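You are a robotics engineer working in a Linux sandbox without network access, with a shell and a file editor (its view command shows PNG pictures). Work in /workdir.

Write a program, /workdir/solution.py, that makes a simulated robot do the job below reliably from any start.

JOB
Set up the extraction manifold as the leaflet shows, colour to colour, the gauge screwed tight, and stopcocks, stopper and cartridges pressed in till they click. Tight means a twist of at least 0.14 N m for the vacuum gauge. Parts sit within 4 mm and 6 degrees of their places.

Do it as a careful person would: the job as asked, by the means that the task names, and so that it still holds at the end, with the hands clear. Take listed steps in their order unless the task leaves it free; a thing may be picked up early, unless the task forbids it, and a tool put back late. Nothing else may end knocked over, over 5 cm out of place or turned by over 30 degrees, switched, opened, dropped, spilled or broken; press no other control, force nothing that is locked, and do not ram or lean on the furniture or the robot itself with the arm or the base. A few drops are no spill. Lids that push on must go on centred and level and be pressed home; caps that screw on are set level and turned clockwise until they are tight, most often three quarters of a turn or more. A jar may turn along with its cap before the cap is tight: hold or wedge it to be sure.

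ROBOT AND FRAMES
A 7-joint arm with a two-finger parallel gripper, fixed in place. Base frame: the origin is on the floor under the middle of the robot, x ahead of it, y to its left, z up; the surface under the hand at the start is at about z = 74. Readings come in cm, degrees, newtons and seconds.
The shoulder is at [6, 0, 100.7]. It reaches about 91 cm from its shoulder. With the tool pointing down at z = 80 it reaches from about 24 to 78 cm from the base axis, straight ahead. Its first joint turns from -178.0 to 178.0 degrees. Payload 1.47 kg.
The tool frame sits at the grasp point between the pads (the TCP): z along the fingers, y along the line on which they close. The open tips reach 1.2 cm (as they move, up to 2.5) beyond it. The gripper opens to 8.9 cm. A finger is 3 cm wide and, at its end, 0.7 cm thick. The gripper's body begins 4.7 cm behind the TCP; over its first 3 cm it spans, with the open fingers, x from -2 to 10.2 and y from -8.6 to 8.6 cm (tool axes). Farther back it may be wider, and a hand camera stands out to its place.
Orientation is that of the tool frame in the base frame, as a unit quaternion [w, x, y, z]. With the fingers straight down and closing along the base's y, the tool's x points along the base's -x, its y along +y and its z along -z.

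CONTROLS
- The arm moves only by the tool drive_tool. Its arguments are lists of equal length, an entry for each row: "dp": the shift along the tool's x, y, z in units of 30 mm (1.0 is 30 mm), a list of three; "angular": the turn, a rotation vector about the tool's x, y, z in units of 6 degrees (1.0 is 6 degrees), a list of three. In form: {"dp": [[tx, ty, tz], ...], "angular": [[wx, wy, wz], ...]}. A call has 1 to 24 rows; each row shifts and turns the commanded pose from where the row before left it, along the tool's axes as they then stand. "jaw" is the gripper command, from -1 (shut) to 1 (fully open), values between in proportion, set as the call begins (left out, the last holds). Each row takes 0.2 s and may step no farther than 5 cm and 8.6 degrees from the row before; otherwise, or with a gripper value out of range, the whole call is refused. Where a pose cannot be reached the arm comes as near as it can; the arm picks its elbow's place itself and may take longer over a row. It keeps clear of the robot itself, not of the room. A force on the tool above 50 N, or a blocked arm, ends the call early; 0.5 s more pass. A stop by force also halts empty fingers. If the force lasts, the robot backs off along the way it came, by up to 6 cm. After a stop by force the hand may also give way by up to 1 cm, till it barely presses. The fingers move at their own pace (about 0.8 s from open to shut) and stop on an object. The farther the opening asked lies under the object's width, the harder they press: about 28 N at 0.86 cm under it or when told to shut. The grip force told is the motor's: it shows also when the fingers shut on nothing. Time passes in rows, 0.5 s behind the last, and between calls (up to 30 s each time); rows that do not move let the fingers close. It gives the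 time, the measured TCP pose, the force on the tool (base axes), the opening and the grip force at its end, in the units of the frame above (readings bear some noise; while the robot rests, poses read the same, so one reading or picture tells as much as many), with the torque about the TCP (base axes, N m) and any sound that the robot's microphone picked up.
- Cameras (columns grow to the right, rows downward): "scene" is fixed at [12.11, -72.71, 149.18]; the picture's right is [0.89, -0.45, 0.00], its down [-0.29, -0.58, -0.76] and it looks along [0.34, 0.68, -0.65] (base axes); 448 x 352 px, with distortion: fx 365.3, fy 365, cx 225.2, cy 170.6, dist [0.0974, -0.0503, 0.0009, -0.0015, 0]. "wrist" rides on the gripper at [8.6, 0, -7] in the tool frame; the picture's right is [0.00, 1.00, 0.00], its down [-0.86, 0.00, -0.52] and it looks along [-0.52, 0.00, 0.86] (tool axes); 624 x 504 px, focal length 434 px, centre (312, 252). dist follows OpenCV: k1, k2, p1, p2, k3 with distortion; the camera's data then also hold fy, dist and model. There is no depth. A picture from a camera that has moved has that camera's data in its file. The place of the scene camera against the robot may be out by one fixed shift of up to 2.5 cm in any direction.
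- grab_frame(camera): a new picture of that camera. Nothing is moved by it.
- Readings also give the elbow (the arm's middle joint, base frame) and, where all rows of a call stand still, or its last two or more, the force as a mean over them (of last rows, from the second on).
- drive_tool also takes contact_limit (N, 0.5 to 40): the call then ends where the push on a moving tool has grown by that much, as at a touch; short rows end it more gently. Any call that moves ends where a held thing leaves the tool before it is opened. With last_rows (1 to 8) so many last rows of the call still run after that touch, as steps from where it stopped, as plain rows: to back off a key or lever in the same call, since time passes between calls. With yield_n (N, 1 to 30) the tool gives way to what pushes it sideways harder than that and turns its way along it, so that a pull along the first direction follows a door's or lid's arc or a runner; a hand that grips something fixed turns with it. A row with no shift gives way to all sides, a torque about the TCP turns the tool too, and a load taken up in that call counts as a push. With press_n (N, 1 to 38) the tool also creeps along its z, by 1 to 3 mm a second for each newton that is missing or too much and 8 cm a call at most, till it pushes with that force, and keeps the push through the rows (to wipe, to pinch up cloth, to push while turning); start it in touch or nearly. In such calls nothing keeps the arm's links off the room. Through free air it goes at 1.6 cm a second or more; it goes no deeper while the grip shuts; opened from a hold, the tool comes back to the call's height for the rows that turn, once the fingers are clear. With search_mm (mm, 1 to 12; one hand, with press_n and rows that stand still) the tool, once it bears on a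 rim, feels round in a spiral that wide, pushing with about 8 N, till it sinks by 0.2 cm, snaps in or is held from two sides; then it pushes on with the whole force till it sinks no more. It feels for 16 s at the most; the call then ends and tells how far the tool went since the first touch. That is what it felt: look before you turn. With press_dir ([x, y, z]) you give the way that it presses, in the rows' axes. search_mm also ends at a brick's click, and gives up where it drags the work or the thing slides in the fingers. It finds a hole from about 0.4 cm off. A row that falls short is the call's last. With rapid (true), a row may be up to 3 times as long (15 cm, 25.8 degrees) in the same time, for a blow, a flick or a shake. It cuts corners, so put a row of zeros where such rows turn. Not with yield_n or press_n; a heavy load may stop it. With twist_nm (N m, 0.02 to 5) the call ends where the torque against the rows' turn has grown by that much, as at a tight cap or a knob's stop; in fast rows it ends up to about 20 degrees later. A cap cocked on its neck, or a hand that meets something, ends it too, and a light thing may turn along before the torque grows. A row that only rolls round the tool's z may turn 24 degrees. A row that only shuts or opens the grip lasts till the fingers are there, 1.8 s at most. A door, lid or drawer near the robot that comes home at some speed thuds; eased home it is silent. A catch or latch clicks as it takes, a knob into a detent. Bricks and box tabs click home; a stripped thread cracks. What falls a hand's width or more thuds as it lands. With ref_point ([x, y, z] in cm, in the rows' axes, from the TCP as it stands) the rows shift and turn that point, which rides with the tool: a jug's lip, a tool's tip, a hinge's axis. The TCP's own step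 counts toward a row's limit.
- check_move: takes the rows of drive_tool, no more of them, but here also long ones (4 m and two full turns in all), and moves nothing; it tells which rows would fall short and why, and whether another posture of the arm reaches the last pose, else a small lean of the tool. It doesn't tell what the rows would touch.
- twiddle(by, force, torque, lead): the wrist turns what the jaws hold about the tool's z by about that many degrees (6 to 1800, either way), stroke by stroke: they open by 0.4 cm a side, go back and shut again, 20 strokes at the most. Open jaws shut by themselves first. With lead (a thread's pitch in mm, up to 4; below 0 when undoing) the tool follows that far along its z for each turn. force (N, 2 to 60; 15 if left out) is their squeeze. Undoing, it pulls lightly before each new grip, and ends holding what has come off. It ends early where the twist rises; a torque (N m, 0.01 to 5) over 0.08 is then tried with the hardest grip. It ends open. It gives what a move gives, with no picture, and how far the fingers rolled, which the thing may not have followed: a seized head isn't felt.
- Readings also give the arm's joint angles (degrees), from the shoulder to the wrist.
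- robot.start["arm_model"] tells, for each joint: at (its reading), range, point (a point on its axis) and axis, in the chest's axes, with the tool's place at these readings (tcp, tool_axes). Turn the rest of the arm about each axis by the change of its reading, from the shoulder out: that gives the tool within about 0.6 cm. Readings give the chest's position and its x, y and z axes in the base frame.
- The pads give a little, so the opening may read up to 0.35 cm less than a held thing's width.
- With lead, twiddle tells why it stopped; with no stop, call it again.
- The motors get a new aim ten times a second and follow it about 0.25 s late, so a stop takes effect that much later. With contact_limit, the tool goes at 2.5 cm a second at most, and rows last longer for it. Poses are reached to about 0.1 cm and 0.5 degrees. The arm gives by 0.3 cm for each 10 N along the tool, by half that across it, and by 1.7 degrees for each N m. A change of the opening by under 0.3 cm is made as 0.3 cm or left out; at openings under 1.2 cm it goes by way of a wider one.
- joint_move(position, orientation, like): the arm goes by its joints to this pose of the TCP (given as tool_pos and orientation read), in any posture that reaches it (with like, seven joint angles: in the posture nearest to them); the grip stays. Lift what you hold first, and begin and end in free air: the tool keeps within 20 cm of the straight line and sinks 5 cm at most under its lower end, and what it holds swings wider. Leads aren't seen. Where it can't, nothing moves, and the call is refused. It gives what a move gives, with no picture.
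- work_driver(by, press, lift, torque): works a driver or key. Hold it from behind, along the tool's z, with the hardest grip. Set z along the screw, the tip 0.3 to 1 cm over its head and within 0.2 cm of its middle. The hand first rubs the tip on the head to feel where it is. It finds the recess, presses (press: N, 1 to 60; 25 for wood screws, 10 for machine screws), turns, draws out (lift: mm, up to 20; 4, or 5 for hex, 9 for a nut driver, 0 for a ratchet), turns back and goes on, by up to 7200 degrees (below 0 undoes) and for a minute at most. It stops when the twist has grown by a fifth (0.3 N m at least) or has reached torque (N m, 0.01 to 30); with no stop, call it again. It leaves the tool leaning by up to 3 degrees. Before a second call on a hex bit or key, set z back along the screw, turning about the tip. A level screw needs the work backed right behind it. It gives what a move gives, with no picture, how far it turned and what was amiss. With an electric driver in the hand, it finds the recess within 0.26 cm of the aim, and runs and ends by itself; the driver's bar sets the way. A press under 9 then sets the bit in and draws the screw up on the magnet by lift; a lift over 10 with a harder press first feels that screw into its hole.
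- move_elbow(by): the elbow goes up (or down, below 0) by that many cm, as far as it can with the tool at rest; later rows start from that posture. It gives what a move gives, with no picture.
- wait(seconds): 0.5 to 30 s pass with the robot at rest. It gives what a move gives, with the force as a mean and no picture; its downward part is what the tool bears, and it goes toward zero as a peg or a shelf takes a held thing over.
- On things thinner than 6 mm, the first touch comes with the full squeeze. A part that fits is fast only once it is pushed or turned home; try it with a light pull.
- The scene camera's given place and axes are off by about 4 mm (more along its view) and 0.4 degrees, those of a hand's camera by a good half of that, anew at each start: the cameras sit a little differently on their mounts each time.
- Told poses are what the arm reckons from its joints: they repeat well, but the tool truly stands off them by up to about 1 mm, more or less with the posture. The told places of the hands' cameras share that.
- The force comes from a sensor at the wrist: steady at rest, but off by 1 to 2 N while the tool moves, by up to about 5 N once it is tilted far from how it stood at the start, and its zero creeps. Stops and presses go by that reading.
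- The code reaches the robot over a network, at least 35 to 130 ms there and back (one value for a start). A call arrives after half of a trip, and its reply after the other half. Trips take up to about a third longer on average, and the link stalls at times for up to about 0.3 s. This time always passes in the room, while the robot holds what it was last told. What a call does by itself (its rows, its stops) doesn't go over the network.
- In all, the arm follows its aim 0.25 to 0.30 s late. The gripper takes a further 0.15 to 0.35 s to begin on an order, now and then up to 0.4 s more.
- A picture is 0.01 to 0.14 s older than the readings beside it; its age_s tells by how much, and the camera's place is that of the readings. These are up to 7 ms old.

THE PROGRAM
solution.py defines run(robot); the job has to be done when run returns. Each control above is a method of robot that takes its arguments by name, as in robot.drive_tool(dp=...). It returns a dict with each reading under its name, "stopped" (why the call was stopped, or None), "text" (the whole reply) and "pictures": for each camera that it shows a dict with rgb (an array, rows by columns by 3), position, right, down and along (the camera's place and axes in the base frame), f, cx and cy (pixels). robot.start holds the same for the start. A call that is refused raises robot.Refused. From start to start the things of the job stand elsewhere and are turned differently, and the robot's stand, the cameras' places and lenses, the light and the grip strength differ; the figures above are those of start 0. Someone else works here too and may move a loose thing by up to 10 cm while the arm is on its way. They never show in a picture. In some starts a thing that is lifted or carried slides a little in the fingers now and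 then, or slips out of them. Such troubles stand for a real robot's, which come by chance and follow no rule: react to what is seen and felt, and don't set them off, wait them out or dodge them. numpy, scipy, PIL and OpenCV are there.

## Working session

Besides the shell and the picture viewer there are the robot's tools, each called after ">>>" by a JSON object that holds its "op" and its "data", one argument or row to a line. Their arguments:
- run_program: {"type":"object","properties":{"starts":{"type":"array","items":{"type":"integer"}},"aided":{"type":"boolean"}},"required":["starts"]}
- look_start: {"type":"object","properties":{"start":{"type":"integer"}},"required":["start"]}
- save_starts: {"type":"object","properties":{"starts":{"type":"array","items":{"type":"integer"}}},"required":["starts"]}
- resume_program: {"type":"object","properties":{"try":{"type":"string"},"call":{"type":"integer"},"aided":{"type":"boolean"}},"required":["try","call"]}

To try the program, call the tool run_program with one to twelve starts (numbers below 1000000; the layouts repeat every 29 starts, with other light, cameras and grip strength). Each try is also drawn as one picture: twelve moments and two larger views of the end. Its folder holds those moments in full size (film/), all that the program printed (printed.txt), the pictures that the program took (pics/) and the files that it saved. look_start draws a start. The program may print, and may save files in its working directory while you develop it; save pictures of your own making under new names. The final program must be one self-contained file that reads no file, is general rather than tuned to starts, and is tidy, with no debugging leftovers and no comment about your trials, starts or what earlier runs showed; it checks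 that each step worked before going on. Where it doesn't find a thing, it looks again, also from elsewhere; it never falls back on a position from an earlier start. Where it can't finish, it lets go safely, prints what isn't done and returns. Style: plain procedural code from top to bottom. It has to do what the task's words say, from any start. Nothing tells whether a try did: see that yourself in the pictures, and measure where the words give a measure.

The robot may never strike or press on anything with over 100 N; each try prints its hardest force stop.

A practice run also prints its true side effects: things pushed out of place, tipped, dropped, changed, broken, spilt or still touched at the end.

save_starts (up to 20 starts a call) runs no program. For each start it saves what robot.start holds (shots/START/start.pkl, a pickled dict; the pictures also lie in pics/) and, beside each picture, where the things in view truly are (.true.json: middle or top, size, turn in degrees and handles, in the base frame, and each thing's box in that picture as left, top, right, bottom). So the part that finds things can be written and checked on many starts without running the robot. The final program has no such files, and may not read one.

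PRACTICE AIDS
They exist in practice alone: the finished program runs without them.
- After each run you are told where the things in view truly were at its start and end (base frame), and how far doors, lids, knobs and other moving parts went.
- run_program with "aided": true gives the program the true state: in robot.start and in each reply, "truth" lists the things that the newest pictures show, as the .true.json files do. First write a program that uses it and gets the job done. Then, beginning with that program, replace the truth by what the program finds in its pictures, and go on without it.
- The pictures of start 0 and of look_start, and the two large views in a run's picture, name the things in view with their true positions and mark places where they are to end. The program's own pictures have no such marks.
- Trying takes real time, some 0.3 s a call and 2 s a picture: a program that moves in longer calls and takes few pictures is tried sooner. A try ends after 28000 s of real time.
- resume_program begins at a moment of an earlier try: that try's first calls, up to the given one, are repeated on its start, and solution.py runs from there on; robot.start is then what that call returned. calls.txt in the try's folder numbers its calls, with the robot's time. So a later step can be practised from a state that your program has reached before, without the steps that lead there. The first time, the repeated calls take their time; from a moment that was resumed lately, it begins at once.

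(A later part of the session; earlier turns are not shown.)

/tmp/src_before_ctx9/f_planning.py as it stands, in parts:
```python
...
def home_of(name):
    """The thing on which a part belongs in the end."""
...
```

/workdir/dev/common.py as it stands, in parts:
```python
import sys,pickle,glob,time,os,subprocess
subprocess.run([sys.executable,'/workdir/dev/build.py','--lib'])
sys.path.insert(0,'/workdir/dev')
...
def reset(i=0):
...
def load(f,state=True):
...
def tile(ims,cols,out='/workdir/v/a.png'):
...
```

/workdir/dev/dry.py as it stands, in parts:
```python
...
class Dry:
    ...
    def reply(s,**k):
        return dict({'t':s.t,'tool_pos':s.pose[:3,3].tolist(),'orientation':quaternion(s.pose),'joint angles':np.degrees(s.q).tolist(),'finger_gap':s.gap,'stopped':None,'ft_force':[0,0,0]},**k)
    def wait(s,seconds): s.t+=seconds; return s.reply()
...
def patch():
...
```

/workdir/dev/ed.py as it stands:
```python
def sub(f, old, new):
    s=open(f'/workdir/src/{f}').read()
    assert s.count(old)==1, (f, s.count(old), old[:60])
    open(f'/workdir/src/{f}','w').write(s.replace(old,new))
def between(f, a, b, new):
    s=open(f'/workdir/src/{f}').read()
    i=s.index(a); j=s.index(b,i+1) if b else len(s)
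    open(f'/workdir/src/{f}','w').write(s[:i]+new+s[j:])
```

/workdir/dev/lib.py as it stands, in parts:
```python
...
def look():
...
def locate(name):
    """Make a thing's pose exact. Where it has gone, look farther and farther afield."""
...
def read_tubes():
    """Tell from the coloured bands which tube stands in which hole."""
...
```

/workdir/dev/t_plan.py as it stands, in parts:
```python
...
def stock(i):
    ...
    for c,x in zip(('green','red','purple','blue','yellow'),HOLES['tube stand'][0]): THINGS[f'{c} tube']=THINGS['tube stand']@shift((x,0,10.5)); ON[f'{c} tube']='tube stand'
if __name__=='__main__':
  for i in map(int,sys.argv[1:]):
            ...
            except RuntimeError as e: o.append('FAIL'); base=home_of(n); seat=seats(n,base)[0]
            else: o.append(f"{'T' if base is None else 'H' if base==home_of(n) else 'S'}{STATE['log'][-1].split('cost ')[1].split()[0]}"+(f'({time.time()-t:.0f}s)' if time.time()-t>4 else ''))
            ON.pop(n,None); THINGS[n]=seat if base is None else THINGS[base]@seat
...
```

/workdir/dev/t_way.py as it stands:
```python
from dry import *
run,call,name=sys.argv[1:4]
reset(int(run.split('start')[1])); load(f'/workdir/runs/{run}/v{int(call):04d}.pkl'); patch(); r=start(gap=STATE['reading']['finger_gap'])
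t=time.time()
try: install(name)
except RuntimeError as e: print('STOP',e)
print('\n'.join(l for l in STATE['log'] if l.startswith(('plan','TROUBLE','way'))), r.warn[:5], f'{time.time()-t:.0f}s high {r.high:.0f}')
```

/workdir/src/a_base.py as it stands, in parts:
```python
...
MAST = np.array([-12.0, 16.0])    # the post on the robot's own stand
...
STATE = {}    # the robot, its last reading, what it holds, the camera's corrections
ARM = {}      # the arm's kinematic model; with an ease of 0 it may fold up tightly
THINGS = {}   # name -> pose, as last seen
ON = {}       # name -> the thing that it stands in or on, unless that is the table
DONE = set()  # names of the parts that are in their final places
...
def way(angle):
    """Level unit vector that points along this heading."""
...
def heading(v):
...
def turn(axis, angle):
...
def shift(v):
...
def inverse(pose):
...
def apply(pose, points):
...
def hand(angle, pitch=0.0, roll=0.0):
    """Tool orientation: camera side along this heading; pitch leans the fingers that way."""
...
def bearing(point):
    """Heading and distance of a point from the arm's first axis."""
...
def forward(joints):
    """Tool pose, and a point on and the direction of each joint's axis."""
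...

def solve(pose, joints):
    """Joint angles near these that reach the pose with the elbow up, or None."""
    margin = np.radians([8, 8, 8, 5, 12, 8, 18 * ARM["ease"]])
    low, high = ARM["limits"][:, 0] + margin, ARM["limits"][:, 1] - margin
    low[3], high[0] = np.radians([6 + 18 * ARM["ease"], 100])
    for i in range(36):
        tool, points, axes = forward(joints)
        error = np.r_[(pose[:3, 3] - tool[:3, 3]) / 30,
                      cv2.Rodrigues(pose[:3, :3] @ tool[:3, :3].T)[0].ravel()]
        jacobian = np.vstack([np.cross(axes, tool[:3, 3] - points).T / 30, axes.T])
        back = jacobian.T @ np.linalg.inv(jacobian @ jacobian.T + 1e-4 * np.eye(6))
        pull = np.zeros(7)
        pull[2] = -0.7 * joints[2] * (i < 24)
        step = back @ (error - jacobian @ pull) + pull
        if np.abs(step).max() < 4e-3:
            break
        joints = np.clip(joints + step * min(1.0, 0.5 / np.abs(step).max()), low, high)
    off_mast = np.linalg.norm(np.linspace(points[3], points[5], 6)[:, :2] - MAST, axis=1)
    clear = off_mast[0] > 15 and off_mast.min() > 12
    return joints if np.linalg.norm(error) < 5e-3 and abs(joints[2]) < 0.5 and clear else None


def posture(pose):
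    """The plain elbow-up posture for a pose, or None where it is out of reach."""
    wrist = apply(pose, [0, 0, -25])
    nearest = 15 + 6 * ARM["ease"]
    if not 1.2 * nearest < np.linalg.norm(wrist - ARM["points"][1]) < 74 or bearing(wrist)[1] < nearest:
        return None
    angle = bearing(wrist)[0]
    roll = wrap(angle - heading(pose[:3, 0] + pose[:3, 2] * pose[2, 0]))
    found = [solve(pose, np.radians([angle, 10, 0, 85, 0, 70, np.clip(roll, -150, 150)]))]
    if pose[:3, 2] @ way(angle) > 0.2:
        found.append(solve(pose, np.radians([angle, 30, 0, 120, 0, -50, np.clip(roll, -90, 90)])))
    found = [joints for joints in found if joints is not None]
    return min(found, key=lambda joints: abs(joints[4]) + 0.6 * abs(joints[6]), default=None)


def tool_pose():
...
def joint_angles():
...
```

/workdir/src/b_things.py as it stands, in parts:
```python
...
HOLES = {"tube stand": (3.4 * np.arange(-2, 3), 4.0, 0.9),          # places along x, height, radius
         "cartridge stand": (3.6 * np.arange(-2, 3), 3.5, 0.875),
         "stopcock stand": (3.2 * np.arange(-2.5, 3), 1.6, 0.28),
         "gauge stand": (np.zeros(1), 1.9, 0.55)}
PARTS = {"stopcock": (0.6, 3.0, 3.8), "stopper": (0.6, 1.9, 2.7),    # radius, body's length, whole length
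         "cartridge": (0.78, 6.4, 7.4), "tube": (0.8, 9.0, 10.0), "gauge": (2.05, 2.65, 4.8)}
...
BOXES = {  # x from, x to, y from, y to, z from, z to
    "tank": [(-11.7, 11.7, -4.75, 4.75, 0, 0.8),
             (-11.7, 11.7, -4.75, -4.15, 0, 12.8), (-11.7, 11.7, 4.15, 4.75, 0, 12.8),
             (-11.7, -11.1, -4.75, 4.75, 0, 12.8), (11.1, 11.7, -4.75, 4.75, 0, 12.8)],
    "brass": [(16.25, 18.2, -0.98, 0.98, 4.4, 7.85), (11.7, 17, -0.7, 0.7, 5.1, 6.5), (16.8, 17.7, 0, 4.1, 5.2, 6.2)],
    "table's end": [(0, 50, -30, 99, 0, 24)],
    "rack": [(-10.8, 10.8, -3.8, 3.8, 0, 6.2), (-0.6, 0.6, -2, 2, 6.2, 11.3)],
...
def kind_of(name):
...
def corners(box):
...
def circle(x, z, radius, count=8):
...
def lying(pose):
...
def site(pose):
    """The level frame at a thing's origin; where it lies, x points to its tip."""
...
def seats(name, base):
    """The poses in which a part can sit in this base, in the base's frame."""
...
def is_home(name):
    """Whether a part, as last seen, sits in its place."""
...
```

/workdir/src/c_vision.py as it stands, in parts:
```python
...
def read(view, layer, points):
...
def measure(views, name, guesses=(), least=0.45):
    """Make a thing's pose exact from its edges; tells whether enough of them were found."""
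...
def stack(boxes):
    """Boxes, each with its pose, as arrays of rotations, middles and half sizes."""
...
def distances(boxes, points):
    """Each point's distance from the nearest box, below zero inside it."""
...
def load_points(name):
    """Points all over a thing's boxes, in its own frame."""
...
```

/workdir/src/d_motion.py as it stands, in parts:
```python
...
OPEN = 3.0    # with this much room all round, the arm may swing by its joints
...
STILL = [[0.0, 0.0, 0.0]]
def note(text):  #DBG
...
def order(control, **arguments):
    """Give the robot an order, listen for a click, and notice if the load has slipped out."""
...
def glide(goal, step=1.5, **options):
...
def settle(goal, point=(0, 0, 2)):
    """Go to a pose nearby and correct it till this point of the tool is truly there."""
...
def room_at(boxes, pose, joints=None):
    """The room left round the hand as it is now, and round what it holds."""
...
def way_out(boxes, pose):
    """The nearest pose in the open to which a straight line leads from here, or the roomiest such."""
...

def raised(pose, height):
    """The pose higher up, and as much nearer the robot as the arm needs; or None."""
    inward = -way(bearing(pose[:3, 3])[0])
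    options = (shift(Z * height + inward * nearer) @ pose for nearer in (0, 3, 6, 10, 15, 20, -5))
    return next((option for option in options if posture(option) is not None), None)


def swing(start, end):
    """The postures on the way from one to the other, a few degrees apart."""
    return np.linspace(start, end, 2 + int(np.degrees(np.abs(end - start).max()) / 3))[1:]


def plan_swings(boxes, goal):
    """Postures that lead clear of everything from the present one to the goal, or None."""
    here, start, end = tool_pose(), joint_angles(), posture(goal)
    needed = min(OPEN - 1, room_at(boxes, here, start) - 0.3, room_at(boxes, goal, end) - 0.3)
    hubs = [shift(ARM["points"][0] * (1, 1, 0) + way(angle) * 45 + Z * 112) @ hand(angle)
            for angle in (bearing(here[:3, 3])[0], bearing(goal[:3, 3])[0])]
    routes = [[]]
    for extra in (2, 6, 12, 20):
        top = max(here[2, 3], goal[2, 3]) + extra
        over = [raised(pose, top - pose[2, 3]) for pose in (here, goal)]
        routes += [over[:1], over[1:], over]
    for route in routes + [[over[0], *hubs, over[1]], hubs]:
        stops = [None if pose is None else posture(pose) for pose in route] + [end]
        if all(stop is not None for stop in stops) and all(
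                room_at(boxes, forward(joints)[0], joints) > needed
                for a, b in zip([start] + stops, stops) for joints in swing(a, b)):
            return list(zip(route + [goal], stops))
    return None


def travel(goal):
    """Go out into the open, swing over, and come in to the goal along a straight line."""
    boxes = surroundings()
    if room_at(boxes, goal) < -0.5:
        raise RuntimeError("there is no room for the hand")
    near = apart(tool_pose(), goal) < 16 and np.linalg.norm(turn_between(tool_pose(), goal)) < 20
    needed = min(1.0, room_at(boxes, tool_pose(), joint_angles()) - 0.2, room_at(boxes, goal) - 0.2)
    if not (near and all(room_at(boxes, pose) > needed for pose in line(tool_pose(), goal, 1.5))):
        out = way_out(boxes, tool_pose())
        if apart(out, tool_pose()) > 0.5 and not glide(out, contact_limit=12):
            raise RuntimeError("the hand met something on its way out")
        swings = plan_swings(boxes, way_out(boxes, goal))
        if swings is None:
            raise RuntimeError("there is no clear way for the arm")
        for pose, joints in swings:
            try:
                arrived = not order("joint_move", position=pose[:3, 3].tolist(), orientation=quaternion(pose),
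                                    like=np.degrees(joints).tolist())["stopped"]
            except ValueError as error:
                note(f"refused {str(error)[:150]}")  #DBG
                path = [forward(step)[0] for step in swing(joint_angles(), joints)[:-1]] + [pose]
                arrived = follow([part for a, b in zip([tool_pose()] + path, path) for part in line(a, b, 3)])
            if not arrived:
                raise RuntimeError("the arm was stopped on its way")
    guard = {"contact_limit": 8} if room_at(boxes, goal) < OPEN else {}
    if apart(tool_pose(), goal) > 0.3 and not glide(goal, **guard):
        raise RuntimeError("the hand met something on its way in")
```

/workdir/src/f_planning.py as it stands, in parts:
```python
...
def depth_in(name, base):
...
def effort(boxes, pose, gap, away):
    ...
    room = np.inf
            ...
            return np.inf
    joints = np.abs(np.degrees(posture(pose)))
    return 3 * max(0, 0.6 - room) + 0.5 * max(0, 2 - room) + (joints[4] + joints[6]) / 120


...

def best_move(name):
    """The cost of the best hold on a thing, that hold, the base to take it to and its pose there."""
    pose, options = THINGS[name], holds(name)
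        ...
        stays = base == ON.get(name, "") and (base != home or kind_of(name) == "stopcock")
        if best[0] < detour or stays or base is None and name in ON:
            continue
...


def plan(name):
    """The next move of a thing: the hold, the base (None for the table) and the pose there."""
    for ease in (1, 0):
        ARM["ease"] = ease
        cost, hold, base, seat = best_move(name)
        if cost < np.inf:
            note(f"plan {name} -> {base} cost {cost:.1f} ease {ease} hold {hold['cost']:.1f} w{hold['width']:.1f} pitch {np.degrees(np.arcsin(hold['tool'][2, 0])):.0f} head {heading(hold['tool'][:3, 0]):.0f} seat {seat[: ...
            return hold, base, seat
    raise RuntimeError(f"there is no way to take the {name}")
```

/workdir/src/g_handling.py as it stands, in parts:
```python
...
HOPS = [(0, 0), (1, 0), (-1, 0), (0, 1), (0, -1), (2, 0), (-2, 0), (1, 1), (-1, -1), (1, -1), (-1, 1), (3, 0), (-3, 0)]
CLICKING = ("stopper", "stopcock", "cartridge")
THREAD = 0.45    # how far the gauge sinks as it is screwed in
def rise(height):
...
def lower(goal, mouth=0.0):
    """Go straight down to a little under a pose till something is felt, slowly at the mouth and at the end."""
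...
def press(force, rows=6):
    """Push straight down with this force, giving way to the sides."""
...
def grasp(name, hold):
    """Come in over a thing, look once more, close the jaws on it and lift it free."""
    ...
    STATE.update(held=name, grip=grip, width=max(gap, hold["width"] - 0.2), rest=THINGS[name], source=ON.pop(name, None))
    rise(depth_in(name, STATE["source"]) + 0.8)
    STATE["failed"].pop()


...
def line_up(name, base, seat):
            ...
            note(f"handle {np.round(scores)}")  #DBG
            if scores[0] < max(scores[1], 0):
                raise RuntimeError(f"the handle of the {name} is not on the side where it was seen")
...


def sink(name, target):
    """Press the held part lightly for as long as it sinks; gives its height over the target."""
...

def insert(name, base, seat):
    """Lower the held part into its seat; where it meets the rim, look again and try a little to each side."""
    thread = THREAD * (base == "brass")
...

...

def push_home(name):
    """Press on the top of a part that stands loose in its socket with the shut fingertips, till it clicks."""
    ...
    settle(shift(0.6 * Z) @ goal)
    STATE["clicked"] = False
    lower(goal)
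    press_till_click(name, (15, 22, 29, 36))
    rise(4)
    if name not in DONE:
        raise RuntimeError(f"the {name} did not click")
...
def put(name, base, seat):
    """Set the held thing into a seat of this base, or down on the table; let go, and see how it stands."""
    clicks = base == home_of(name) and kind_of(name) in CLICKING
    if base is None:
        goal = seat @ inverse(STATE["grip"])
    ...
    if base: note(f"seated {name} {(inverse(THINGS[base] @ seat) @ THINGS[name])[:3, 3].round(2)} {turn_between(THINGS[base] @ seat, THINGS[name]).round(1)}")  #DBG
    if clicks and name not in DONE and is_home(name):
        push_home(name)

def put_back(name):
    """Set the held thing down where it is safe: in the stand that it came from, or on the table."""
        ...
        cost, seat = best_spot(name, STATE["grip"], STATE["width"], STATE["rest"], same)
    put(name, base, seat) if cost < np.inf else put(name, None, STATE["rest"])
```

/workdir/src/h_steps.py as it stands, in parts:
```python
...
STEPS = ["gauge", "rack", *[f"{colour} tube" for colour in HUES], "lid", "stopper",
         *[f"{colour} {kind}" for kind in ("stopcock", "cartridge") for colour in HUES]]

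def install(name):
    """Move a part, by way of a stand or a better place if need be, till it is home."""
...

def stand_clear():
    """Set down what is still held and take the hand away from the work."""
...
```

```bash
cd /workdir/dev; cat > /tmp/e.py <<'EOF'
import sys; sys.path.insert(0,'/workdir/dev')
from ed import *
between('a_base.py','''    off_mast = np.linalg''','''

def posture(''','''    return joints if np.linalg.norm(error) < 5e-3 and abs(joints[2]) < 0.5 and clear_of_mast(joints) else None
''')
sub('a_base.py','''def solve(pose, joints):''','''def clear_of_mast(joints):
    points = forward(joints)[1]
    gaps = np.linalg.norm(np.linspace(points[3], points[5], 6)[:, :2] - MAST, axis=1)
    return gaps[0] > 15 and gaps.min() > 12


def solve(pose, joints):''')
between('d_motion.py','def raised(','def swing(','''def raised(pose, height):
    """The posture for this pose higher up, and as much nearer the robot as the arm needs; or None."""
    inward = -way(bearing(pose[:3, 3])[0])
    options = (posture(shift(Z * height + inward * nearer) @ pose) for nearer in (0, 3, 6, 10, 15, 20, -5))
    return next((joints for joints in options if joints is not None), None)


''')
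between('d_motion.py','def plan_swings(','def travel(','''def detours(goal):
    """Lists of postures by which the arm may go to the goal, the lowest ways first."""
    ends = tool_pose(), goal
    yield []
    for extra in (2, 6, 12):
        over = [raised(pose, max(ends[0][2, 3], goal[2, 3]) + extra - pose[2, 3]) for pose in ends]
        yield from (over[:1], over[1:], over)
    for shoulder, elbow in sorted(itertools.product((0, 15, 30, 45), (0, 20, 40, 60)), key=sum)[1:]:
        over = [joints - np.radians([0, shoulder, 0, elbow * (joints[3] > 1.6), 0, 0, 0])
                for joints in (joint_angles(), posture(goal))]
        yield from (over[:1], over[1:], over)
    hubs = [posture(shift(ARM["points"][0] * (1, 1, 0) + way(angle) * 45 + Z * 112) @ hand(angle))
            for angle in (bearing(pose[:3, 3])[0] for pose in ends)]
    yield from (hubs, [over[0], *hubs, over[1]])


def plan_swings(boxes, goal):
    """Poses and postures that lead clear of everything from the present one to the goal."""
    start, end = joint_angles(), posture(goal)
    needed = min(OPEN - 1, room_at(boxes, tool_pose(), start) - 0.3, room_at(boxes, goal, end) - 0.3)
    for stops in detours(goal):
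        if all(stop is not None and clear_of_mast(stop) for stop in stops) and all(
                room_at(boxes, forward(joints)[0], joints) > needed
                for a, b in zip([start] + stops, stops + [end]) for joints in swing(a, b)):
            return [(forward(stop)[0], stop) for stop in stops] + [(goal, end)]
    raise RuntimeError("there is no clear way for the arm")


''')
between('d_motion.py','''        swings = plan_swings(''','''            try:
                arrived''','''        for pose, joints in plan_swings(boxes, way_out(boxes, goal)):
''')
sub('f_planning.py','''    joints = np.abs(np.degrees(posture(pose)))
    return 3 * max(0, 0.6 - room) + 0.5 * max(0, 2 - room) + (joints[4] + joints[6]) / 120
''','''    *_, twist, bend, roll = np.degrees(posture(pose))
    strain = (abs(twist) + abs(roll)) / 120 + np.clip((35 - bend) / 20, 0, 2)
    return 3 * max(0, 0.6 - room) + 0.5 * max(0, 2 - room) + strain
''')
sub('f_planning.py','def best_move(name):\n','def best_move(name, aside):\n')
sub('f_planning.py','''if best[0] < detour or stays or base is None and name in ON:''','''if best[0] < detour or stays or base is None and name in ON or base and aside:''')
between('f_planning.py','def plan(name):',None,'''def plan(name, aside=False):
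    """The next move of a thing, or one that only sets it aside: hold, base (None for the table) and pose there."""
    for ease in (1, 0.3):
        ARM["ease"] = ease
        cost, hold, base, seat = best_move(name, aside)
        if cost < np.inf:
            note(f"plan {name} -> {base} cost {cost:.1f} ease {ease} hold {hold['cost']:.1f} w{hold['width']:.1f} pitch {np.degrees(np.arcsin(hold['tool'][2, 0])):.0f} head {heading(hold['tool'][:3, 0]):.0f} seat {seat[:3, 3].round(1)} {heading(site(seat)[:3, 0]):.0f}")  #DBG
            ARM["ease"] -= 0.3    # leeway for the small corrections that come on the way
            return hold, base, seat
    return None


def neighbours(name):
    """The other parts that lie close to a thing, the nearest first."""
    around = apply(THINGS[name], load_points(name))
    gaps = {other: distances(stack([(pose, BOXES[kind_of(other)][0])]), around).min()
            for other, pose in THINGS.items() if other != name and lying(pose)}
    return [other for other in sorted(gaps, key=gaps.get) if gaps[other] < 5]
''')
sub('g_handling.py','if scores[0] < max(scores[1], 0):','if scores[1] > scores[0] + 60:')
between('g_handling.py','def insert(','def push_home(','''def is_caught():
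    """Whether the held part's pin is in a hole: there it meets a wall on every side."""
    here, walls = tool_pose(), 0
    for angle in (0, 120, 240):
        walls += not glide(shift(0.5 * way(angle)) @ here, 0.06, contact_limit=3)
        glide(here, 0.1)
    note(f"walls {walls}")  #DBG
    return walls == 3


def press_till_click(name, forces):
    for force in forces:
        if not STATE["clicked"]:
            press(force)
    press(2, 4)
    if STATE["clicked"]:
        DONE.add(name)
    return STATE["clicked"]


def insert(name, base, seat):
    """Lower the held part into its seat; where it meets the rim, feel round for the hole and try to each side."""
    kind, thread, STATE["clicked"] = kind_of(name), THREAD * (base == "brass"), False
    depth, target = depth_in(name, base) - thread, shift(Z * thread) @ THINGS[base] @ seat
    end, inside = -Z * (PARTS[kind][2] if kind in PARTS else 0), min(0.4, depth / 2)
    for hop in HOPS[:5] if kind in CLICKING else HOPS:
        goal, tip = target @ inverse(STATE["grip"]), apply(STATE["grip"], end)
        goal = shift(apply(turn(Z, heading(goal[:3, 0])), (*hop, 0)) * (0.4 if kind in CLICKING else 0.25)) @ goal
        settle(shift(Z * (depth + 0.35)) @ goal, tip)
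        lower(goal, depth)
        note(f"hop {hop} h{(THINGS[name] - target)[2, 3]:.2f} off {(apply(tool_pose(), tip) - apply(goal, tip))[:2].round(2)}")  #DBG
        height = sink(name, target)
        if height > inside and kind in CLICKING:
            order("drive_tool", dp=STILL * 4, angular=STILL * 4, press_n=9, search_mm=2.5,
                  press_dir=(-tool_pose()[2, :3]).tolist())
            note(f"search h{(THINGS[name] - target)[2, 3]:.2f} off {(apply(tool_pose(), tip) - apply(goal, tip))[:2].round(2)}")  #DBG
            height = sink(name, target)
        if height < inside and (kind not in CLICKING or base in HOLES or press_till_click(name, (12, 18, 24))
                                or is_caught()):
            return
        rise(max(depth + 0.6 - (THINGS[name] - target)[2, 3], 0.5))
        measure([look()], name)
    raise RuntimeError(f"the {name} would not go into the {base}")


''')
sub('g_handling.py','''    press_till_click(name, (15, 22, 29, 36))
    rise(4)
    if name not in DONE:''','''    clicked = press_till_click(name, (15, 22, 29, 36))
    rise(4)
    if not clicked:''')
sub('g_handling.py','''    clicks = base == home_of(name) and kind_of(name) in CLICKING
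''','')
sub('g_handling.py','''        STATE["clicked"] = False
        insert(name, base, seat)
    if clicks:
        press_till_click(name, (12, 18, 24))
''','''        insert(name, base, seat)
''')
sub('g_handling.py','if clicks and name not in DONE and is_home(name):','if kind_of(name) in CLICKING and name not in DONE and is_home(name):')
between('g_handling.py','''    put(name, base, seat) if cost < np.inf''',None,'''    try:
        if cost < np.inf:
            put(name, base, seat)
    finally:
        if STATE["held"]:
            put(name, None, STATE["rest"])


def make_room(name):
    """Set aside a part that lies in the way of the hand."""
    for other in neighbours(name):
        locate(other)
        move = plan(other, aside=True)
        if move:
            grasp(other, move[0])
            return put(other, *move[1:])
    raise RuntimeError(f"there is no way to take the {name}")
''')
between('h_steps.py','def install(','def stand_clear(','''def advance(name):
    """Take a part one move nearer its place: home, to a stand on the way, or to a handier place on the table."""
    if is_home(name) and kind_of(name) in ("stopper", "cartridge"):
        push_home(name)
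    elif not is_home(name) or kind_of(name) in ("gauge", "stopcock"):
        move = plan(name)
        if move:
            grasp(name, move[0])
            put(name, *move[1:])
        else:
            make_room(name)
        return move is not None and move[1] != home_of(name)
    return False


def install(name):
    """Move a part till it is home. After any trouble, look at it afresh."""
    kind, troubles, seen = kind_of(name), 0, False
    for _ in range(20):
        try:
            if STATE["held"]:
                put_back(STATE["held"])
            if not seen and home_of(name) in ("tank", "brass"):
                locate("tank")
            if kind == "tube" and name not in THINGS:
                read_tubes()
            if not seen:
                locate(name)
            seen = advance(name)
            if kind in ("rack", "tube", "lid") and is_home(name):
                DONE.add(name)
        except (RuntimeError, ValueError) as trouble:
            print(f"At the {name}: {trouble}.")
            note(f"TROUBLE {name}: {trouble}")  #DBG
            troubles, seen = troubles + 1 + 3 * ("to be found" in str(trouble)), False
        if name in DONE:
            return
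        if troubles > 7:
            break
    raise RuntimeError(f"the {name} could not be put in its place")


''')
EOF
python /tmp/e.py; python t_way.py 017_start8 892 "red cartridge" | cut -c1-200; python t_way.py 017_start4 1065 "red cartridge"| cut -c1-200; ls /tmp/things*; grep -l "things{" *.py
```

```text
plan red cartridge -> red stopcock cost 5.0 ease 1 hold 4.2 w1.6 pitch 52 head 0 seat [0.  0.  6.6] 15 [] 1s high 102
At the red cartridge: there is no clear way for the arm.
At the red cartridge: there is no clear way for the arm.
At the red cartridge: there is no clear way for the arm.
At the red cartridge: there is no clear way for the arm.
At the red cartridge: there is no clear way for the arm.
At the red cartridge: there is no clear way for the arm.
At the red cartridge: there is no clear way for the arm.
At the red cartridge: there is no clear way for the arm.
STOP the red cartridge could not be put in its place
plan red cartridge -> None cost 17.0 ease 1 hold 4.0 w1.6 pitch -20 head 180 seat [66.5  4.3 75.1] 98
TROUBLE red cartridge: there is no clear way for the arm
TROUBLE red cartridge: there is no clear way for the arm
plan red cartridge -> None cost 17.0 ease 1 hold 4.0 w1.6 pitch -20 head 180 seat [66.5  4.3 75.1] 98
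TROUBLE red cartridge: there is no clear way for the arm
TROUBLE red cartridge: there is no clear way for the arm
plan red cartridge -> None cost 17.0 ease 1 hold 4.0 w1.6 pitch -20 head 180 seat [66.5  4.3 75.1] 98
TROUBLE red cartridge: there is no clear way for the arm
TROUBLE red cartridge: there is no clear way for the arm
plan red cartridge -> None cost 17.0 ease 1 hold 4.0 w1.6 pitch -20 head 180 seat [66.5  4.3 75.1] 98
TROUBLE red cartridge: there is no clear way for the arm
TROUBLE red cartridge: there is no clear way for the arm [] 50s high 82
/tmp/things0.pkl
/tmp/things1.pkl
/tmp/things10.pkl
/tmp/things11.pkl
/tmp/things12.pkl
/tmp/things2.pkl
/tmp/things3.pkl
/tmp/things4.pkl
/tmp/things5.pkl
/tmp/things6.pkl
/tmp/things7.pkl
/tmp/things8.pkl
/tmp/things9.pkl
t_cal.py
t_cand.py
t_cr.py
t_find.py
t_meas.py
t_plan.py
```

```bash
cd /workdir/dev; cat > /tmp/dbg.py <<'EOF'
import sys; sys.path.insert(0,'/workdir/dev')
from dry import *
run,call,name=sys.argv[1:4]
reset(int(run.split('start')[1])); load(f'/workdir/runs/{run}/v{int(call):04d}.pkl'); patch(); r=start(gap=STATE['reading']['finger_gap'])
ps=lib.plan_swings
def dbg(boxes,goal):
    try: return ps(boxes,goal)
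    except RuntimeError:
        s,e=joint_angles(),posture(goal)
        print('here',tool_pose()[:3,3].round(),np.degrees(s).round(),room_at(boxes,tool_pose(),s),'goal',goal[:3,3].round(),np.degrees(e).round(),room_at(boxes,goal))
        for stops in list(detours(goal))[::3]:
            if any(x is None for x in stops): print('none'); continue
            print([clear_of_mast(x) for x in stops],[forward(x)[0][:3,3].round().tolist() for x in stops],[round(float(min(room_at(boxes,forward(j)[0],j) for j in swing(a,b))),1) for a,b in zip([s]+stops,stops+[e])])
        sys.exit()
lib.plan_swings=dbg
install(name)
EOF
python /tmp/dbg.py 017_start4 1065 "red cartridge"| cut -c1-200
```

```text
here [44. -7. 82.] [ -4.  -5.  -6. 157.  41.  14. 113.] 3.014949933042417 goal [66.  8. 86.] [ 1. 34.  1. 89. 23. 61. 72.] 3.226024303367403
[] [] [-2.6]
[np.True_, np.True_] [[44.0, -7.0, 88.0], [66.0, 8.0, 88.0]] [1.7, -0.7, 3.2]
[np.True_, np.True_] [[44.0, -7.0, 92.0], [66.0, 8.0, 92.0]] [1.1, 2.6, 3.2]
[np.True_, np.True_] [[44.0, -7.0, 97.0], [66.0, 8.0, 98.0]] [0.3, 7.5, 3.2]
[np.True_, np.True_] [[48.0, -8.0, 92.0], [68.0, 8.0, 102.0]] [-0.3, 4.3, 3.2]
[np.True_, np.True_] [[58.0, -10.0, 97.0], [66.0, 8.0, 86.0]] [-0.6, 3.2, 3.2]
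[np.True_, np.True_] [[48.0, -8.0, 103.0], [65.0, 8.0, 118.0]] [-0.3, 13.6, 3.2]
[np.True_, np.True_] [[57.0, -10.0, 111.0], [68.0, 8.0, 102.0]] [-0.4, 11.3, 3.2]
[np.True_, np.True_] [[67.0, -11.0, 116.0], [66.0, 8.0, 86.0]] [-0.6, 3.2, 3.2]
[np.True_, np.True_] [[46.0, -7.0, 114.0], [59.0, 8.0, 132.0]] [-0.2, 23.0, 3.2]
[np.True_, np.True_] [[53.0, -9.0, 124.0], [65.0, 8.0, 118.0]] [-0.0, 20.7, 3.2]
[np.True_, np.True_] [[60.0, -11.0, 132.0], [68.0, 8.0, 102.0]] [-0.5, 11.3, 3.2]
[np.True_, np.True_] [[68.0, -12.0, 137.0], [66.0, 8.0, 86.0]] [-0.6, 3.2, 3.2]
[np.True_, np.True_] [[46.0, -9.0, 135.0], [59.0, 8.0, 132.0]] [-0.4, 35.9, 3.2]
[np.True_, np.True_] [[51.0, -10.0, 145.0], [65.0, 8.0, 118.0]] [-0.4, 20.7, 3.2]
[np.True_, np.True_] [[56.0, -11.0, 152.0], [68.0, 8.0, 102.0]] [-0.5, 11.3, 3.2]
[np.True_, np.True_] [[38.0, -9.0, 155.0], [59.0, 8.0, 132.0]] [-0.4, 35.9, 3.2]
[np.True_, np.True_] [[41.0, -10.0, 164.0], [65.0, 8.0, 118.0]] [-0.4, 20.7, 3.2]
[np.True_, np.True_] [[24.0, -9.0, 171.0], [59.0, 8.0, 132.0]] [-0.5, 35.9, 3.2]
```

```bash
cd /workdir/dev; cat >> /tmp/dbg.py <<'EOF'
EOF
sed -i 's/^        for stops in list(detours(goal))\[::3\]:/        for h in (0,3,6,9,12):\n            j=raised(tool_pose(),h); P=forward(j)[0]; print(h,sorted((round(float(room_at(stack([(p,b) for b in BOXES[kind_of(n)]]),P,j)),1),n) for n,p in THINGS.items() if n!=name)[:3], np.degrees(j).round())\n        print({n:p[:3,3].round().tolist() for n,p in THINGS.items() if "stopcock" in n or n in ("lid","gauge")})\n        for stops in []:/' /tmp/dbg.py; python /tmp/dbg.py 017_start4 1065 "red cartridge"| cut -c1-400
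```

```text
here [44. -7. 82.] [ -4.  -5.  -6. 157.  41.  14. 113.] 3.014949933042417 goal [66.  8. 86.] [ 1. 34.  1. 89. 23. 61. 72.] 3.226024303367403
0 [(3.0, 'green cartridge'), (3.4, 'gauge'), (3.7, 'brass')] [ -9.  -5.  -1. 157.  42.  14. 112.]
3 [(2.1, 'gauge'), (3.8, 'brass'), (4.0, 'lid')] [-11. -11.  -1. 157.  31.  19. 121.]
6 [(2.2, 'gauge'), (4.5, 'lid'), (4.7, 'brass')] [-13. -17.  -1. 156.  25.  25. 127.]
9 [(3.1, 'gauge'), (5.1, 'lid'), (6.5, 'tank')] [-14. -21.  -1. 154.  21.  32. 131.]
12 [(5.6, 'gauge'), (6.1, 'lid'), (7.5, 'tank')] [-14. -25.  -1. 152.  18.  37. 133.]
{'lid': [52.0, 12.0, 84.0], 'stopcock stand': [47.0, -23.0, 74.0], 'red stopcock': [52.0, 21.0, 92.0], 'yellow stopcock': [52.0, 18.0, 92.0], 'green stopcock': [52.0, 15.0, 92.0], 'blue stopcock': [52.0, 10.0, 92.0], 'purple stopcock': [52.0, 7.0, 92.0], 'gauge': [52.0, -5.0, 85.0]}
```

```bash
cd /workdir/dev; cat > /tmp/e.py <<'EOF'
import sys; sys.path.insert(0,'/workdir/dev')
from ed import *
between('d_motion.py','''    needed = min(OPEN - 1, room_at(boxes, tool_pose(), start)''','''    raise RuntimeError("there is no clear way''','''    at_ends = min(room_at(boxes, tool_pose(), start), room_at(boxes, goal, end))
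    for needed in (min(OPEN - 1, at_ends - 0.3), min(0.6, at_ends - 0.7)):
        for stops in detours(goal):
            if all(stop is not None and clear_of_mast(stop) for stop in stops) and all(
                    room_at(boxes, forward(joints)[0], joints) > needed
                    for a, b in zip([start] + stops, stops + [end]) for joints in swing(a, b)):
                return [(forward(stop)[0], stop) for stop in stops] + [(goal, end)]
''')
sub('g_handling.py','''    rise(depth_in(name, STATE["source"]) + 0.8)
    STATE["failed"].pop()
''','''    rise(depth_in(name, STATE["source"]) + 0.8)
''')
sub('g_handling.py','''def put_back(name):''','''def carry(name, hold, base, seat):
    """Take a thing and put it in a seat. Unless all of that works, the hold stays on the list of failed ones."""
    grasp(name, hold)
    put(name, base, seat)
    STATE["failed"].pop()


def put_back(name):''')
sub('g_handling.py','''            grasp(other, move[0])
            return put(other, *move[1:])
''','''            return carry(other, *move)
''')
sub('h_steps.py','''            grasp(name, move[0])
            put(name, *move[1:])
''','''            carry(name, *move)
''')
EOF
python /tmp/e.py; python t_way.py 017_start4 1065 "red cartridge"| cut -c1-200
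cat > t_dry.py <<'EOF'
"""whole job without pictures on surveyed layouts: t_dry.py starts"""
from dry import *
from t_plan import stock
import io,contextlib
for i in map(int,sys.argv[1:]):
    stock(i); 
    if i==int(sys.argv[1]): patch()
    r=start(); out=[]; t0=time.time()
    for n in STEPS:
        STATE['log']=[]; r.high=0; t=time.time(); r.warn=[]
        with contextlib.redirect_stdout(io.StringIO()):
            try: install(n)
            except RuntimeError: STATE['log'].append('TROUBLE x: GAVE UP'); STATE['held']=None; ON[n]=home_of(n); THINGS[n]=THINGS[ON[n]]@seats(n,ON[n])[0]; DONE.add(n)
        o=[]
        for l in STATE['log']:
            if l.startswith('plan'): b=l.split('-> ')[1].split(' cost')[0]; o.append(('T' if b=='None' else 'S' if 'stand' in b else 'H')+l.split('cost ')[1].split('.')[0]+'!'*('ease 1' not in l))
            if l.startswith('TROUBLE'): o.append('<'+l.split(': ')[1][:28]+'>')
        out.append(''.join(w[0] for w in n.split())+':'+','.join(o)+(f'^{r.high:.0f}' if r.high>108 else '')+(f'({time.time()-t:.0f}s)' if time.time()-t>12 else '')+(str(r.warn[:1]) if r.warn else ''))
    print(i,f'{time.time()-t0:.0f}s robot {r.t:.0f}s',' '.join(out),flush=True)
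EOF
(python t_dry.py 0 1 2 3 4 5 6 > /tmp/d1.txt 2>&1 &) ; timeout 560 python t_dry.py 7 8 9 10 11 12 > /tmp/d2.txt 2>&1; cat /tmp/d1.txt /tmp/d2.txt
```

```text
plan red cartridge -> None cost 17.0 ease 1 hold 4.0 w1.6 pitch -20 head 180 seat [66.5  4.3 75.1] 98
plan red cartridge -> red stopcock cost 1.6 ease 1 hold 1.6 w1.6 pitch 60 head 0 seat [0.  0.  6.6] -60 [] 12s high 104
0 145s robot 903s g:H0 r:H1 rt:H3 yt:H3 gt:H2 bt:H3 pt:H3 l:H7 s:T14,H2 rs:T18,S6,H1^123 ys:T14,S7,H3 gs:S10,H3 bs:T14,S6,H1^114 ps:T14,S6,H3 rc:T13,H2 yc:T13,H3^120 gc:T18,H3^109(13s) bc:T22,<there is no clear way for th>,<there is no clear way for th>,T24,H3^110(38s) pc:H5^109
1 116s robot 856s g:T15,S7,H0 r:H1 rt:H3 yt:H3 gt:H3 bt:H3 pt:H3 l:H2 s:T17,H2 rs:T14,S6,H0 ys:<there is no way to take the >,<there is no way to take the >,<there is no way to take the >,<there is no way to take the >,<there is no way to take the >,<there is no way to take the >,<there is no way to take the >,<there is no way to take the >,<GAVE UP>(15s) gs:T13,S6,H3 bs:T18,S6,H1 ps:T14,<there is no clear way for th>,T14,S6,H3(15s) rc:H4 yc:T13,H3 gc:H2 bc:T13,H2 pc:T21,H4
2 97s robot 851s g:H1 r:H2 rt:H3 yt:H8 gt:H2 bt:H5 pt:H3 l:H3 s:H4 rs:S7,H1 ys:T13,S6,H3 gs:T20,S6,H3 bs:T15,S6,H1 ps:T22,S6,H3(13s) rc:T14,H2 yc:T14,H3^109 gc:T14,H3^122 bc:H9 pc:T14,H4
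3 107s robot 888s g:H1 r:H1 rt:H3 yt:H3 gt:H3 bt:H3 pt:H3 l:H2 s:T14,H2 rs:T16,S6,H0 ys:T16,S6,H3 gs:T20,S7,H3 bs:T14,S6,H1^111 ps:T16,S6,H3 rc:T16,H1 yc:H3^109 gc:T14,H3 bc:T17,H2^110 pc:T14,H2
7 101s robot 871s g:H3 r:H1 rt:H3 yt:H3 gt:H2 bt:H4 pt:H3 l:H5 s:T17,H2 rs:T14,S6,H0 ys:T23,S6,H3 gs:T14,S6,H3 bs:S6,H1 ps:T14,S6,H3 rc:T15,H2 yc:T14,H3^113 gc:T13,H3 bc:T14,H2^110 pc:H9
8 142s robot 901s g:H0 r:H3 rt:H3 yt:H3 gt:H2 bt:H3 pt:H3 l:H7^111 s:T14,H3 rs:T13,S6,H0(14s) ys:T15,S6,H3(13s) gs:T15,S6,H3['unreach[69. 43. 85.]'] bs:T13,S6,H1 ps:T12,S6,H3^114 rc:T13,H2 yc:T15,H3^109 gc:H3^109 bc:T26,H2^126(16s) pc:T19,H3^110(13s)
9 254s robot 835s g:H0 r:H1 rt:H3 yt:H3 gt:H2 bt:H3 pt:H3 l:H2 s:T26,H4 rs:T14,S6,H0 ys:T14,S6,H3 gs:T14,S6,H3 bs:T15,S6,H1 ps:T16,S6,H3 rc:<there is no way to take the >,<there is no way to take the >,<there is no way to take the >,<there is no way to take the >,<there is no way to take the >,<there is no way to take the >,<there is no way to take the >,<there is no way to take the >,<GAVE UP>(167s) yc:H6 gc:T15,H3 bc:T20,H2 pc:H5
```

```bash
cd /workdir/dev; cat /tmp/d1.txt | tail -n +5; pkill -f t_dry.py; cat > /tmp/e.py <<'EOF'
import sys; sys.path.insert(0,'/workdir/dev')
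from ed import *
sub('a_base.py','18 * ARM["ease"]])\n    low, high','3 + 15 * ARM["ease"]])\n    low, high')
sub('f_planning.py','for ease in (1, 0.3):','for ease in (1, 0):')
sub('f_planning.py','ARM["ease"] -= 0.3','ARM["ease"] -= 0.2')
EOF
python /tmp/e.py; cat > t_upto.py <<'EOF'
"""dry-run one step with all earlier parts put home: t_upto.py start name"""
from dry import *
from t_plan import stock
def upto(i,name):
    stock(i)
    for n in STEPS[:STEPS.index(name)]:
        ON[n]=home_of(n); THINGS[n]=THINGS[ON[n]]@seats(n,ON[n])[0]; DONE.add(n)
    patch(); return start()
if __name__=='__main__':
    name=sys.argv[2]; r=upto(int(sys.argv[1]),name); print(THINGS[name][:3,3].round(1),np.round(bearing(THINGS[name][:3,3])),round(heading(site(THINGS[name])[:3,0])))
    ps=lib.plan_swings
    def dbg(boxes,goal):
        try: return ps(boxes,goal)
        except RuntimeError:
            s,e=joint_angles(),posture(goal)
            print('held',STATE['held'],'here',tool_pose()[:3,3].round(),np.degrees(s).round(),round(room_at(boxes,tool_pose(),s),1),'goal',goal[:3,3].round(),np.degrees(e).round(),round(room_at(boxes,goal),1))
            for stops in list(detours(goal))[::6]:
                if any(x is None for x in stops): print('none'); continue
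                print([bool(clear_of_mast(x)) for x in stops],[forward(x)[0][:3,3].round().tolist() for x in stops],[round(float(min(room_at(boxes,forward(j)[0],j) for j in swing(a,b))),1) for a,b in zip([s]+stops,stops+[e])])
            sys.exit()
    lib.plan_swings=dbg; t=time.time()
    try: install(name)
    except RuntimeError as e: print('STOP',e)
    print('\n'.join(l for l in STATE['log'] if l.startswith(('plan','TROUBLE','way'))), r.warn[:5], f'{time.time()-t:.0f}s high {r.high:.0f}')
EOF
(python t_upto.py 1 "yellow stopcock"; python t_upto.py 1 "purple stopcock") 2>&1 | uniq | cut -c1-200 > /tmp/o1 & (python t_upto.py 0 "blue cartridge"; timeout 100 python t_upto.py 9 "red cartridge") 2>&1 | uniq| cut -c1-200; wait; cat /tmp/o1
```

```text
4 112s robot 870s g:H2 r:H4 rt:H3 yt:H3 gt:H2 bt:H3 pt:H3 l:H5^111 s:T16,H2 rs:T17,S6,H1(12s) ys:T14,S6,H3 gs:T15,S6,H3 bs:S10,H1 ps:T14,S6,H3 rc:H6 yc:T21,H4(18s) gc:T14,H3 bc:T13,H2 pc:T13,H2
Traceback (most recent call last):
  File "/workdir/dev/t_dry.py", line 6, in <module>
    stock(i);
    ~~~~~^^^
  File "/workdir/dev/t_plan.py", line 6, in stock
    sv=lib.survey; lib.survey=lambda o:[]; take_stock(); lib.survey=sv
                                           ~~~~~~~~~~^^
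  File "/workdir/dev/lib.py", line 1248, in take_stock
    raise RuntimeError("not found: " + ", ".join(missing))
RuntimeError: not found: yellow stopcock
[48.5 11.3 75. ] [15. 44.] 104
held blue cartridge here [47. 15. 78.] [  -0.   14.   10.  139. -115.    0.  -70.] 1.2 goal [57. 35. 80.] [ 39.  74.  -0.  26. -11. 104. -26.] 1.4
[] [] [-5.2]
[True, True] [[47.0, 15.0, 86.0], [54.0, 33.0, 86.0]] [0.2, -2.1, -0.5]
[True, True] [[52.0, 15.0, 89.0], [59.0, 37.0, 97.0]] [-2.0, -1.6, 1.4]
[True, True] [[53.0, 15.0, 101.0], [59.0, 36.0, 113.0]] [-2.0, 1.7, 1.4]
[True, True] [[72.0, 17.0, 109.0], [57.0, 35.0, 80.0]] [-2.7, -0.6, 1.4]
[True, True] [[60.0, 17.0, 121.0], [59.0, 36.0, 113.0]] [-2.1, 14.5, 1.4]
[True, True] [[76.0, 17.0, 129.0], [57.0, 35.0, 80.0]] [-2.9, 0.2, 1.4]
[True, True] [[59.0, 17.0, 141.0], [59.0, 36.0, 113.0]] [-2.1, 15.2, 1.4]
[True, True] [[47.0, 18.0, 153.0], [54.0, 33.0, 129.0]] [-2.1, 28.5, 1.4]
[True, True] [[35.0, 17.0, 170.0], [54.0, 33.0, 129.0]] [-2.0, 28.5, 1.4]
[38.9 -5.7 74.6] [-10.  33.] 91
held yellow stopcock here [38. -4. 78.] [-44.  17.   7. 176. -42. -48. -16.] 0.0 goal [52. 23. 80.] [  23.   55.    0.   63.    7.  102. -170.] 3.2
[] [] [-9.2]
[True, True] [[38.0, -4.0, 86.0], [52.0, 23.0, 86.0]] [-1.0, -2.8, 3.2]
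[True, True] [[42.0, -8.0, 85.0], [55.0, 25.0, 94.0]] [-1.6, -3.0, 3.2]
[True, True] [[44.0, -10.0, 94.0], [55.0, 24.0, 109.0]] [-2.1, 0.9, 3.2]
[True, True] [[60.0, -22.0, 98.0], [52.0, 23.0, 80.0]] [-3.0, -4.4, 3.2]
[True, True] [[52.0, -15.0, 109.0], [55.0, 24.0, 109.0]] [-2.7, 5.6, 3.2]
[True, True] [[66.0, -27.0, 115.0], [52.0, 23.0, 80.0]] [-3.0, -5.7, 3.2]
[True, True] [[56.0, -18.0, 126.0], [55.0, 24.0, 109.0]] [-2.9, 8.6, 3.2]
[True, True] [[50.0, -12.0, 138.0], [51.0, 23.0, 123.0]] [-2.8, 24.3, 3.2]
[True, True] [[46.0, -8.0, 155.0], [51.0, 23.0, 123.0]] [-2.9, 26.2, 3.2]
[28.3 -6.5 74.6] [-16.  23.] 169
held purple stopcock here [24. -5. 80.] [-15. -21.   0. 167.  -2.  54.  -3.] 3.1 goal [45. 22. 80.] [ 37.  19.  -0. 121. -20.  54. -40.] 3.6
[] [] [-3.0]
[True, True] [[29.0, -7.0, 86.0], [45.0, 22.0, 86.0]] [0.2, -2.1, 3.7]
[False, True] [[28.0, -7.0, 85.0], [48.0, 25.0, 93.0]] [1.7, -0.6, 3.7]
[False, True] [[31.0, -8.0, 92.0], [48.0, 25.0, 106.0]] [1.7, 5.1, 3.7]
[True, True] [[49.0, -12.0, 107.0], [63.0, 36.0, 111.0]] [-0.3, 11.1, 3.7]
[False, True] [[39.0, -10.0, 110.0], [53.0, 28.0, 124.0]] [0.3, 17.3, 3.7]
[True, True] [[54.0, -14.0, 126.0], [65.0, 37.0, 130.0]] [-0.4, 26.5, 3.7]
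[False, True] [[40.0, -10.0, 129.0], [52.0, 28.0, 143.0]] [0.3, 35.6, 3.7]
[False, True] [[32.0, -8.0, 137.0], [42.0, 20.0, 155.0]] [0.9, 40.6, 3.7]
[False, True] [[23.0, -5.0, 154.0], [32.0, 13.0, 171.0]] [0.7, 41.7, 3.7]
```

```bash
cd /workdir/dev; cat > /tmp/e.py <<'EOF'
import sys; sys.path.insert(0,'/workdir/dev')
from ed import *
between('d_motion.py','def detours(','def travel(','''def explore(start, end, is_clear):
    """Grow two trees of clear postures at random till they meet; gives the postures between their roots."""
    random, room = np.random.default_rng(0), np.radians([20, 35, 15, 35, 40, 40, 30])
    low = np.maximum(np.minimum(start, end) - room, ARM["limits"][:, 0] + 0.1)
    high = np.minimum(np.maximum(start, end) + room, ARM["limits"][:, 1] - 0.1)
    trees = [[start]], [[end]]
    for attempt in range(1500):
        target = random.uniform(low, high)
        for tree, steps in zip(trees[::(-1) ** attempt], (4, 99)):
            branch = min(tree, key=lambda branch: np.linalg.norm(branch[-1] - target))
            reached = list(itertools.takewhile(is_clear, swing(branch[-1], target)[:steps]))
            if not reached:
                break
            target = reached[-1]
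            tree.append(branch + [target])
        if np.allclose(trees[0][-1][-1], trees[1][-1][-1]):
            return trees[0][-1][1:] + trees[1][-1][-2:0:-1]
    raise RuntimeError("there is no clear way for the arm")


def plan_swings(boxes, goal):
    """Poses and postures that lead clear of everything from the present one to the goal."""
    here, start, end = tool_pose(), joint_angles(), posture(goal)
    ends = [(start, room_at(boxes, here, start)), (end, room_at(boxes, goal, end))]

    def is_clear(joints):
        offs = [np.degrees(np.abs(joints - one).max()) for one, _ in ends]
        needed = min(OPEN - 1, *[room - 0.4 + off / 30 for off, (_, room) in zip(offs, ends)])
        return room_at(boxes, forward(joints)[0], joints) > needed and mast_room(joints) > -3

    def joined(*stops):
        return all(stop is not None for stop in stops) and all(
            is_clear(joints) for a, b in zip(stops, stops[1:]) for joints in swing(a, b))

    def routes():
        yield []
        for extra in (2, 6, 12):
            over = [raised(pose, max(here[2, 3], goal[2, 3]) + extra - pose[2, 3]) for pose in (here, goal)]
            yield from (over[:1], over[1:], over)

    stops = next((route for route in routes() if joined(start, *route, end)), None)
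    if stops is None:
        stops, rest = [], explore(start, end, is_clear) + [end]
        while len(rest) > 1:
            last = next((i for i in range(len(rest))[::-1] if joined(([start] + stops)[-1], rest[i])), 0)
            stops, rest = stops + rest[:-1][last:last + 1], rest[last + 1:]
        note(f"way explored {len(stops)}")  #DBG
    return [(forward(stop)[0], stop) for stop in stops] + [(goal, end)]


''')
between('a_base.py','def clear_of_mast(','def solve(','''def mast_room(joints):
    """The room that elbow and forearm leave round the mast."""
    points = forward(joints)[1]
    return np.min(np.linalg.norm(np.linspace(points[3], points[5], 6)[:, :2] - MAST, axis=1) - (15, 12, 12, 12, 12, 12))


''')
sub('a_base.py','and clear_of_mast(joints) else','and mast_room(joints) > 0 else')
EOF
python /tmp/e.py; python - <<'EOF'
import re
s=open('/workdir/dev/t_upto.py').read()
a=s.index("            for stops in list(detours"); b=s.index("            sys.exit()")
open('/workdir/dev/t_upto.py','w').write(s[:a]+s[b:])
EOF
(python t_upto.py 1 "yellow stopcock"; python t_upto.py 1 "purple stopcock") 2>&1 | uniq | cut -c1-200 > /tmp/o1 & (python t_upto.py 0 "blue cartridge"; timeout 100 python t_upto.py 9 "red cartridge") 2>&1 | uniq| cut -c1-200; wait; cat /tmp/o1
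```

```text
[48.5 11.3 75. ] [15. 44.] 104
plan blue cartridge -> None cost 22.5 ease 1 hold 8.8 w7.4 pitch -27 head 90 seat [53.7 36.6 75. ] -26
way explored 2
plan blue cartridge -> blue stopcock cost 3.0 ease 1 hold 2.4 w1.6 pitch 60 head 0 seat [0.  0.  6.6] -135
way explored 1 [] 17s high 113
[38.9 -5.7 74.6] [-10.  33.] 91
held yellow stopcock here [38. -4. 78.] [-44.  17.   7. 176. -42. -48. -16.] 0.0 goal [52. 23. 80.] [  23.   55.    0.   63.    7.  102. -170.] 3.2
[28.3 -6.5 74.6] [-16.  23.] 169
plan purple stopcock -> None cost 14.5 ease 1 hold 1.6 w2.1 pitch -20 head 180 seat [45.  24.9 74.6] -89
way explored 4
plan purple stopcock -> stopcock stand cost 6.1 ease 1 hold 1.6 w1.2 pitch 60 head 0 seat [1.6 0.  4.6] 135
plan purple stopcock -> lid cost 3.4 ease 1 hold 0.8 w1.2 pitch 0 head 180 seat [5.5 0.  8. ] -90 [] 10s high 100
```

```bash
cd /workdir/dev; cat > t_map.py <<'EOF'
"""top view of a surveyed layout: t_map.py start name ..."""
from dry import *
from t_plan import stock
def topview(centre,half=22,s=12):
    im=np.full((2*half*s,2*half*s,3),255,np.uint8)
    def px(p): return np.int32(np.c_[(centre[1]-p[:,1]+half)*s,(centre[0]-p[:,0]+half)*s])
    for n,P in THINGS.items():
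        if n=="table's end": continue
        col={'red':(0,0,255),'yellow':(0,190,220),'green':(0,160,0),'blue':(255,0,0),'purple':(200,0,160)}.get(n.split()[0],(60,60,60))
        for b in BOXES[kind_of(n)]: cv2.polylines(im,[cv2.convexHull(px(apply(P,corners(b))))],True,col,1)
    for r in (20,30,40,50,60,70): cv2.circle(im,tuple(map(int,px(ARM['points'][:1])[0])),r*s,(200,200,200),1)
    return im
if __name__=='__main__':
    ims=[]
    for i,name in zip(sys.argv[1::2],sys.argv[2::2]):
        stock(int(i))
        for n in STEPS[:STEPS.index(name)]: ON[n]=home_of(n); THINGS[n]=THINGS[ON[n]]@seats(n,ON[n])[0]
        ims.append(topview(THINGS[name][:3,3]))
    tile(ims,len(ims))
EOF
python t_map.py 1 "yellow stopcock" 9 "red cartridge"
```

```text
(no output)
```

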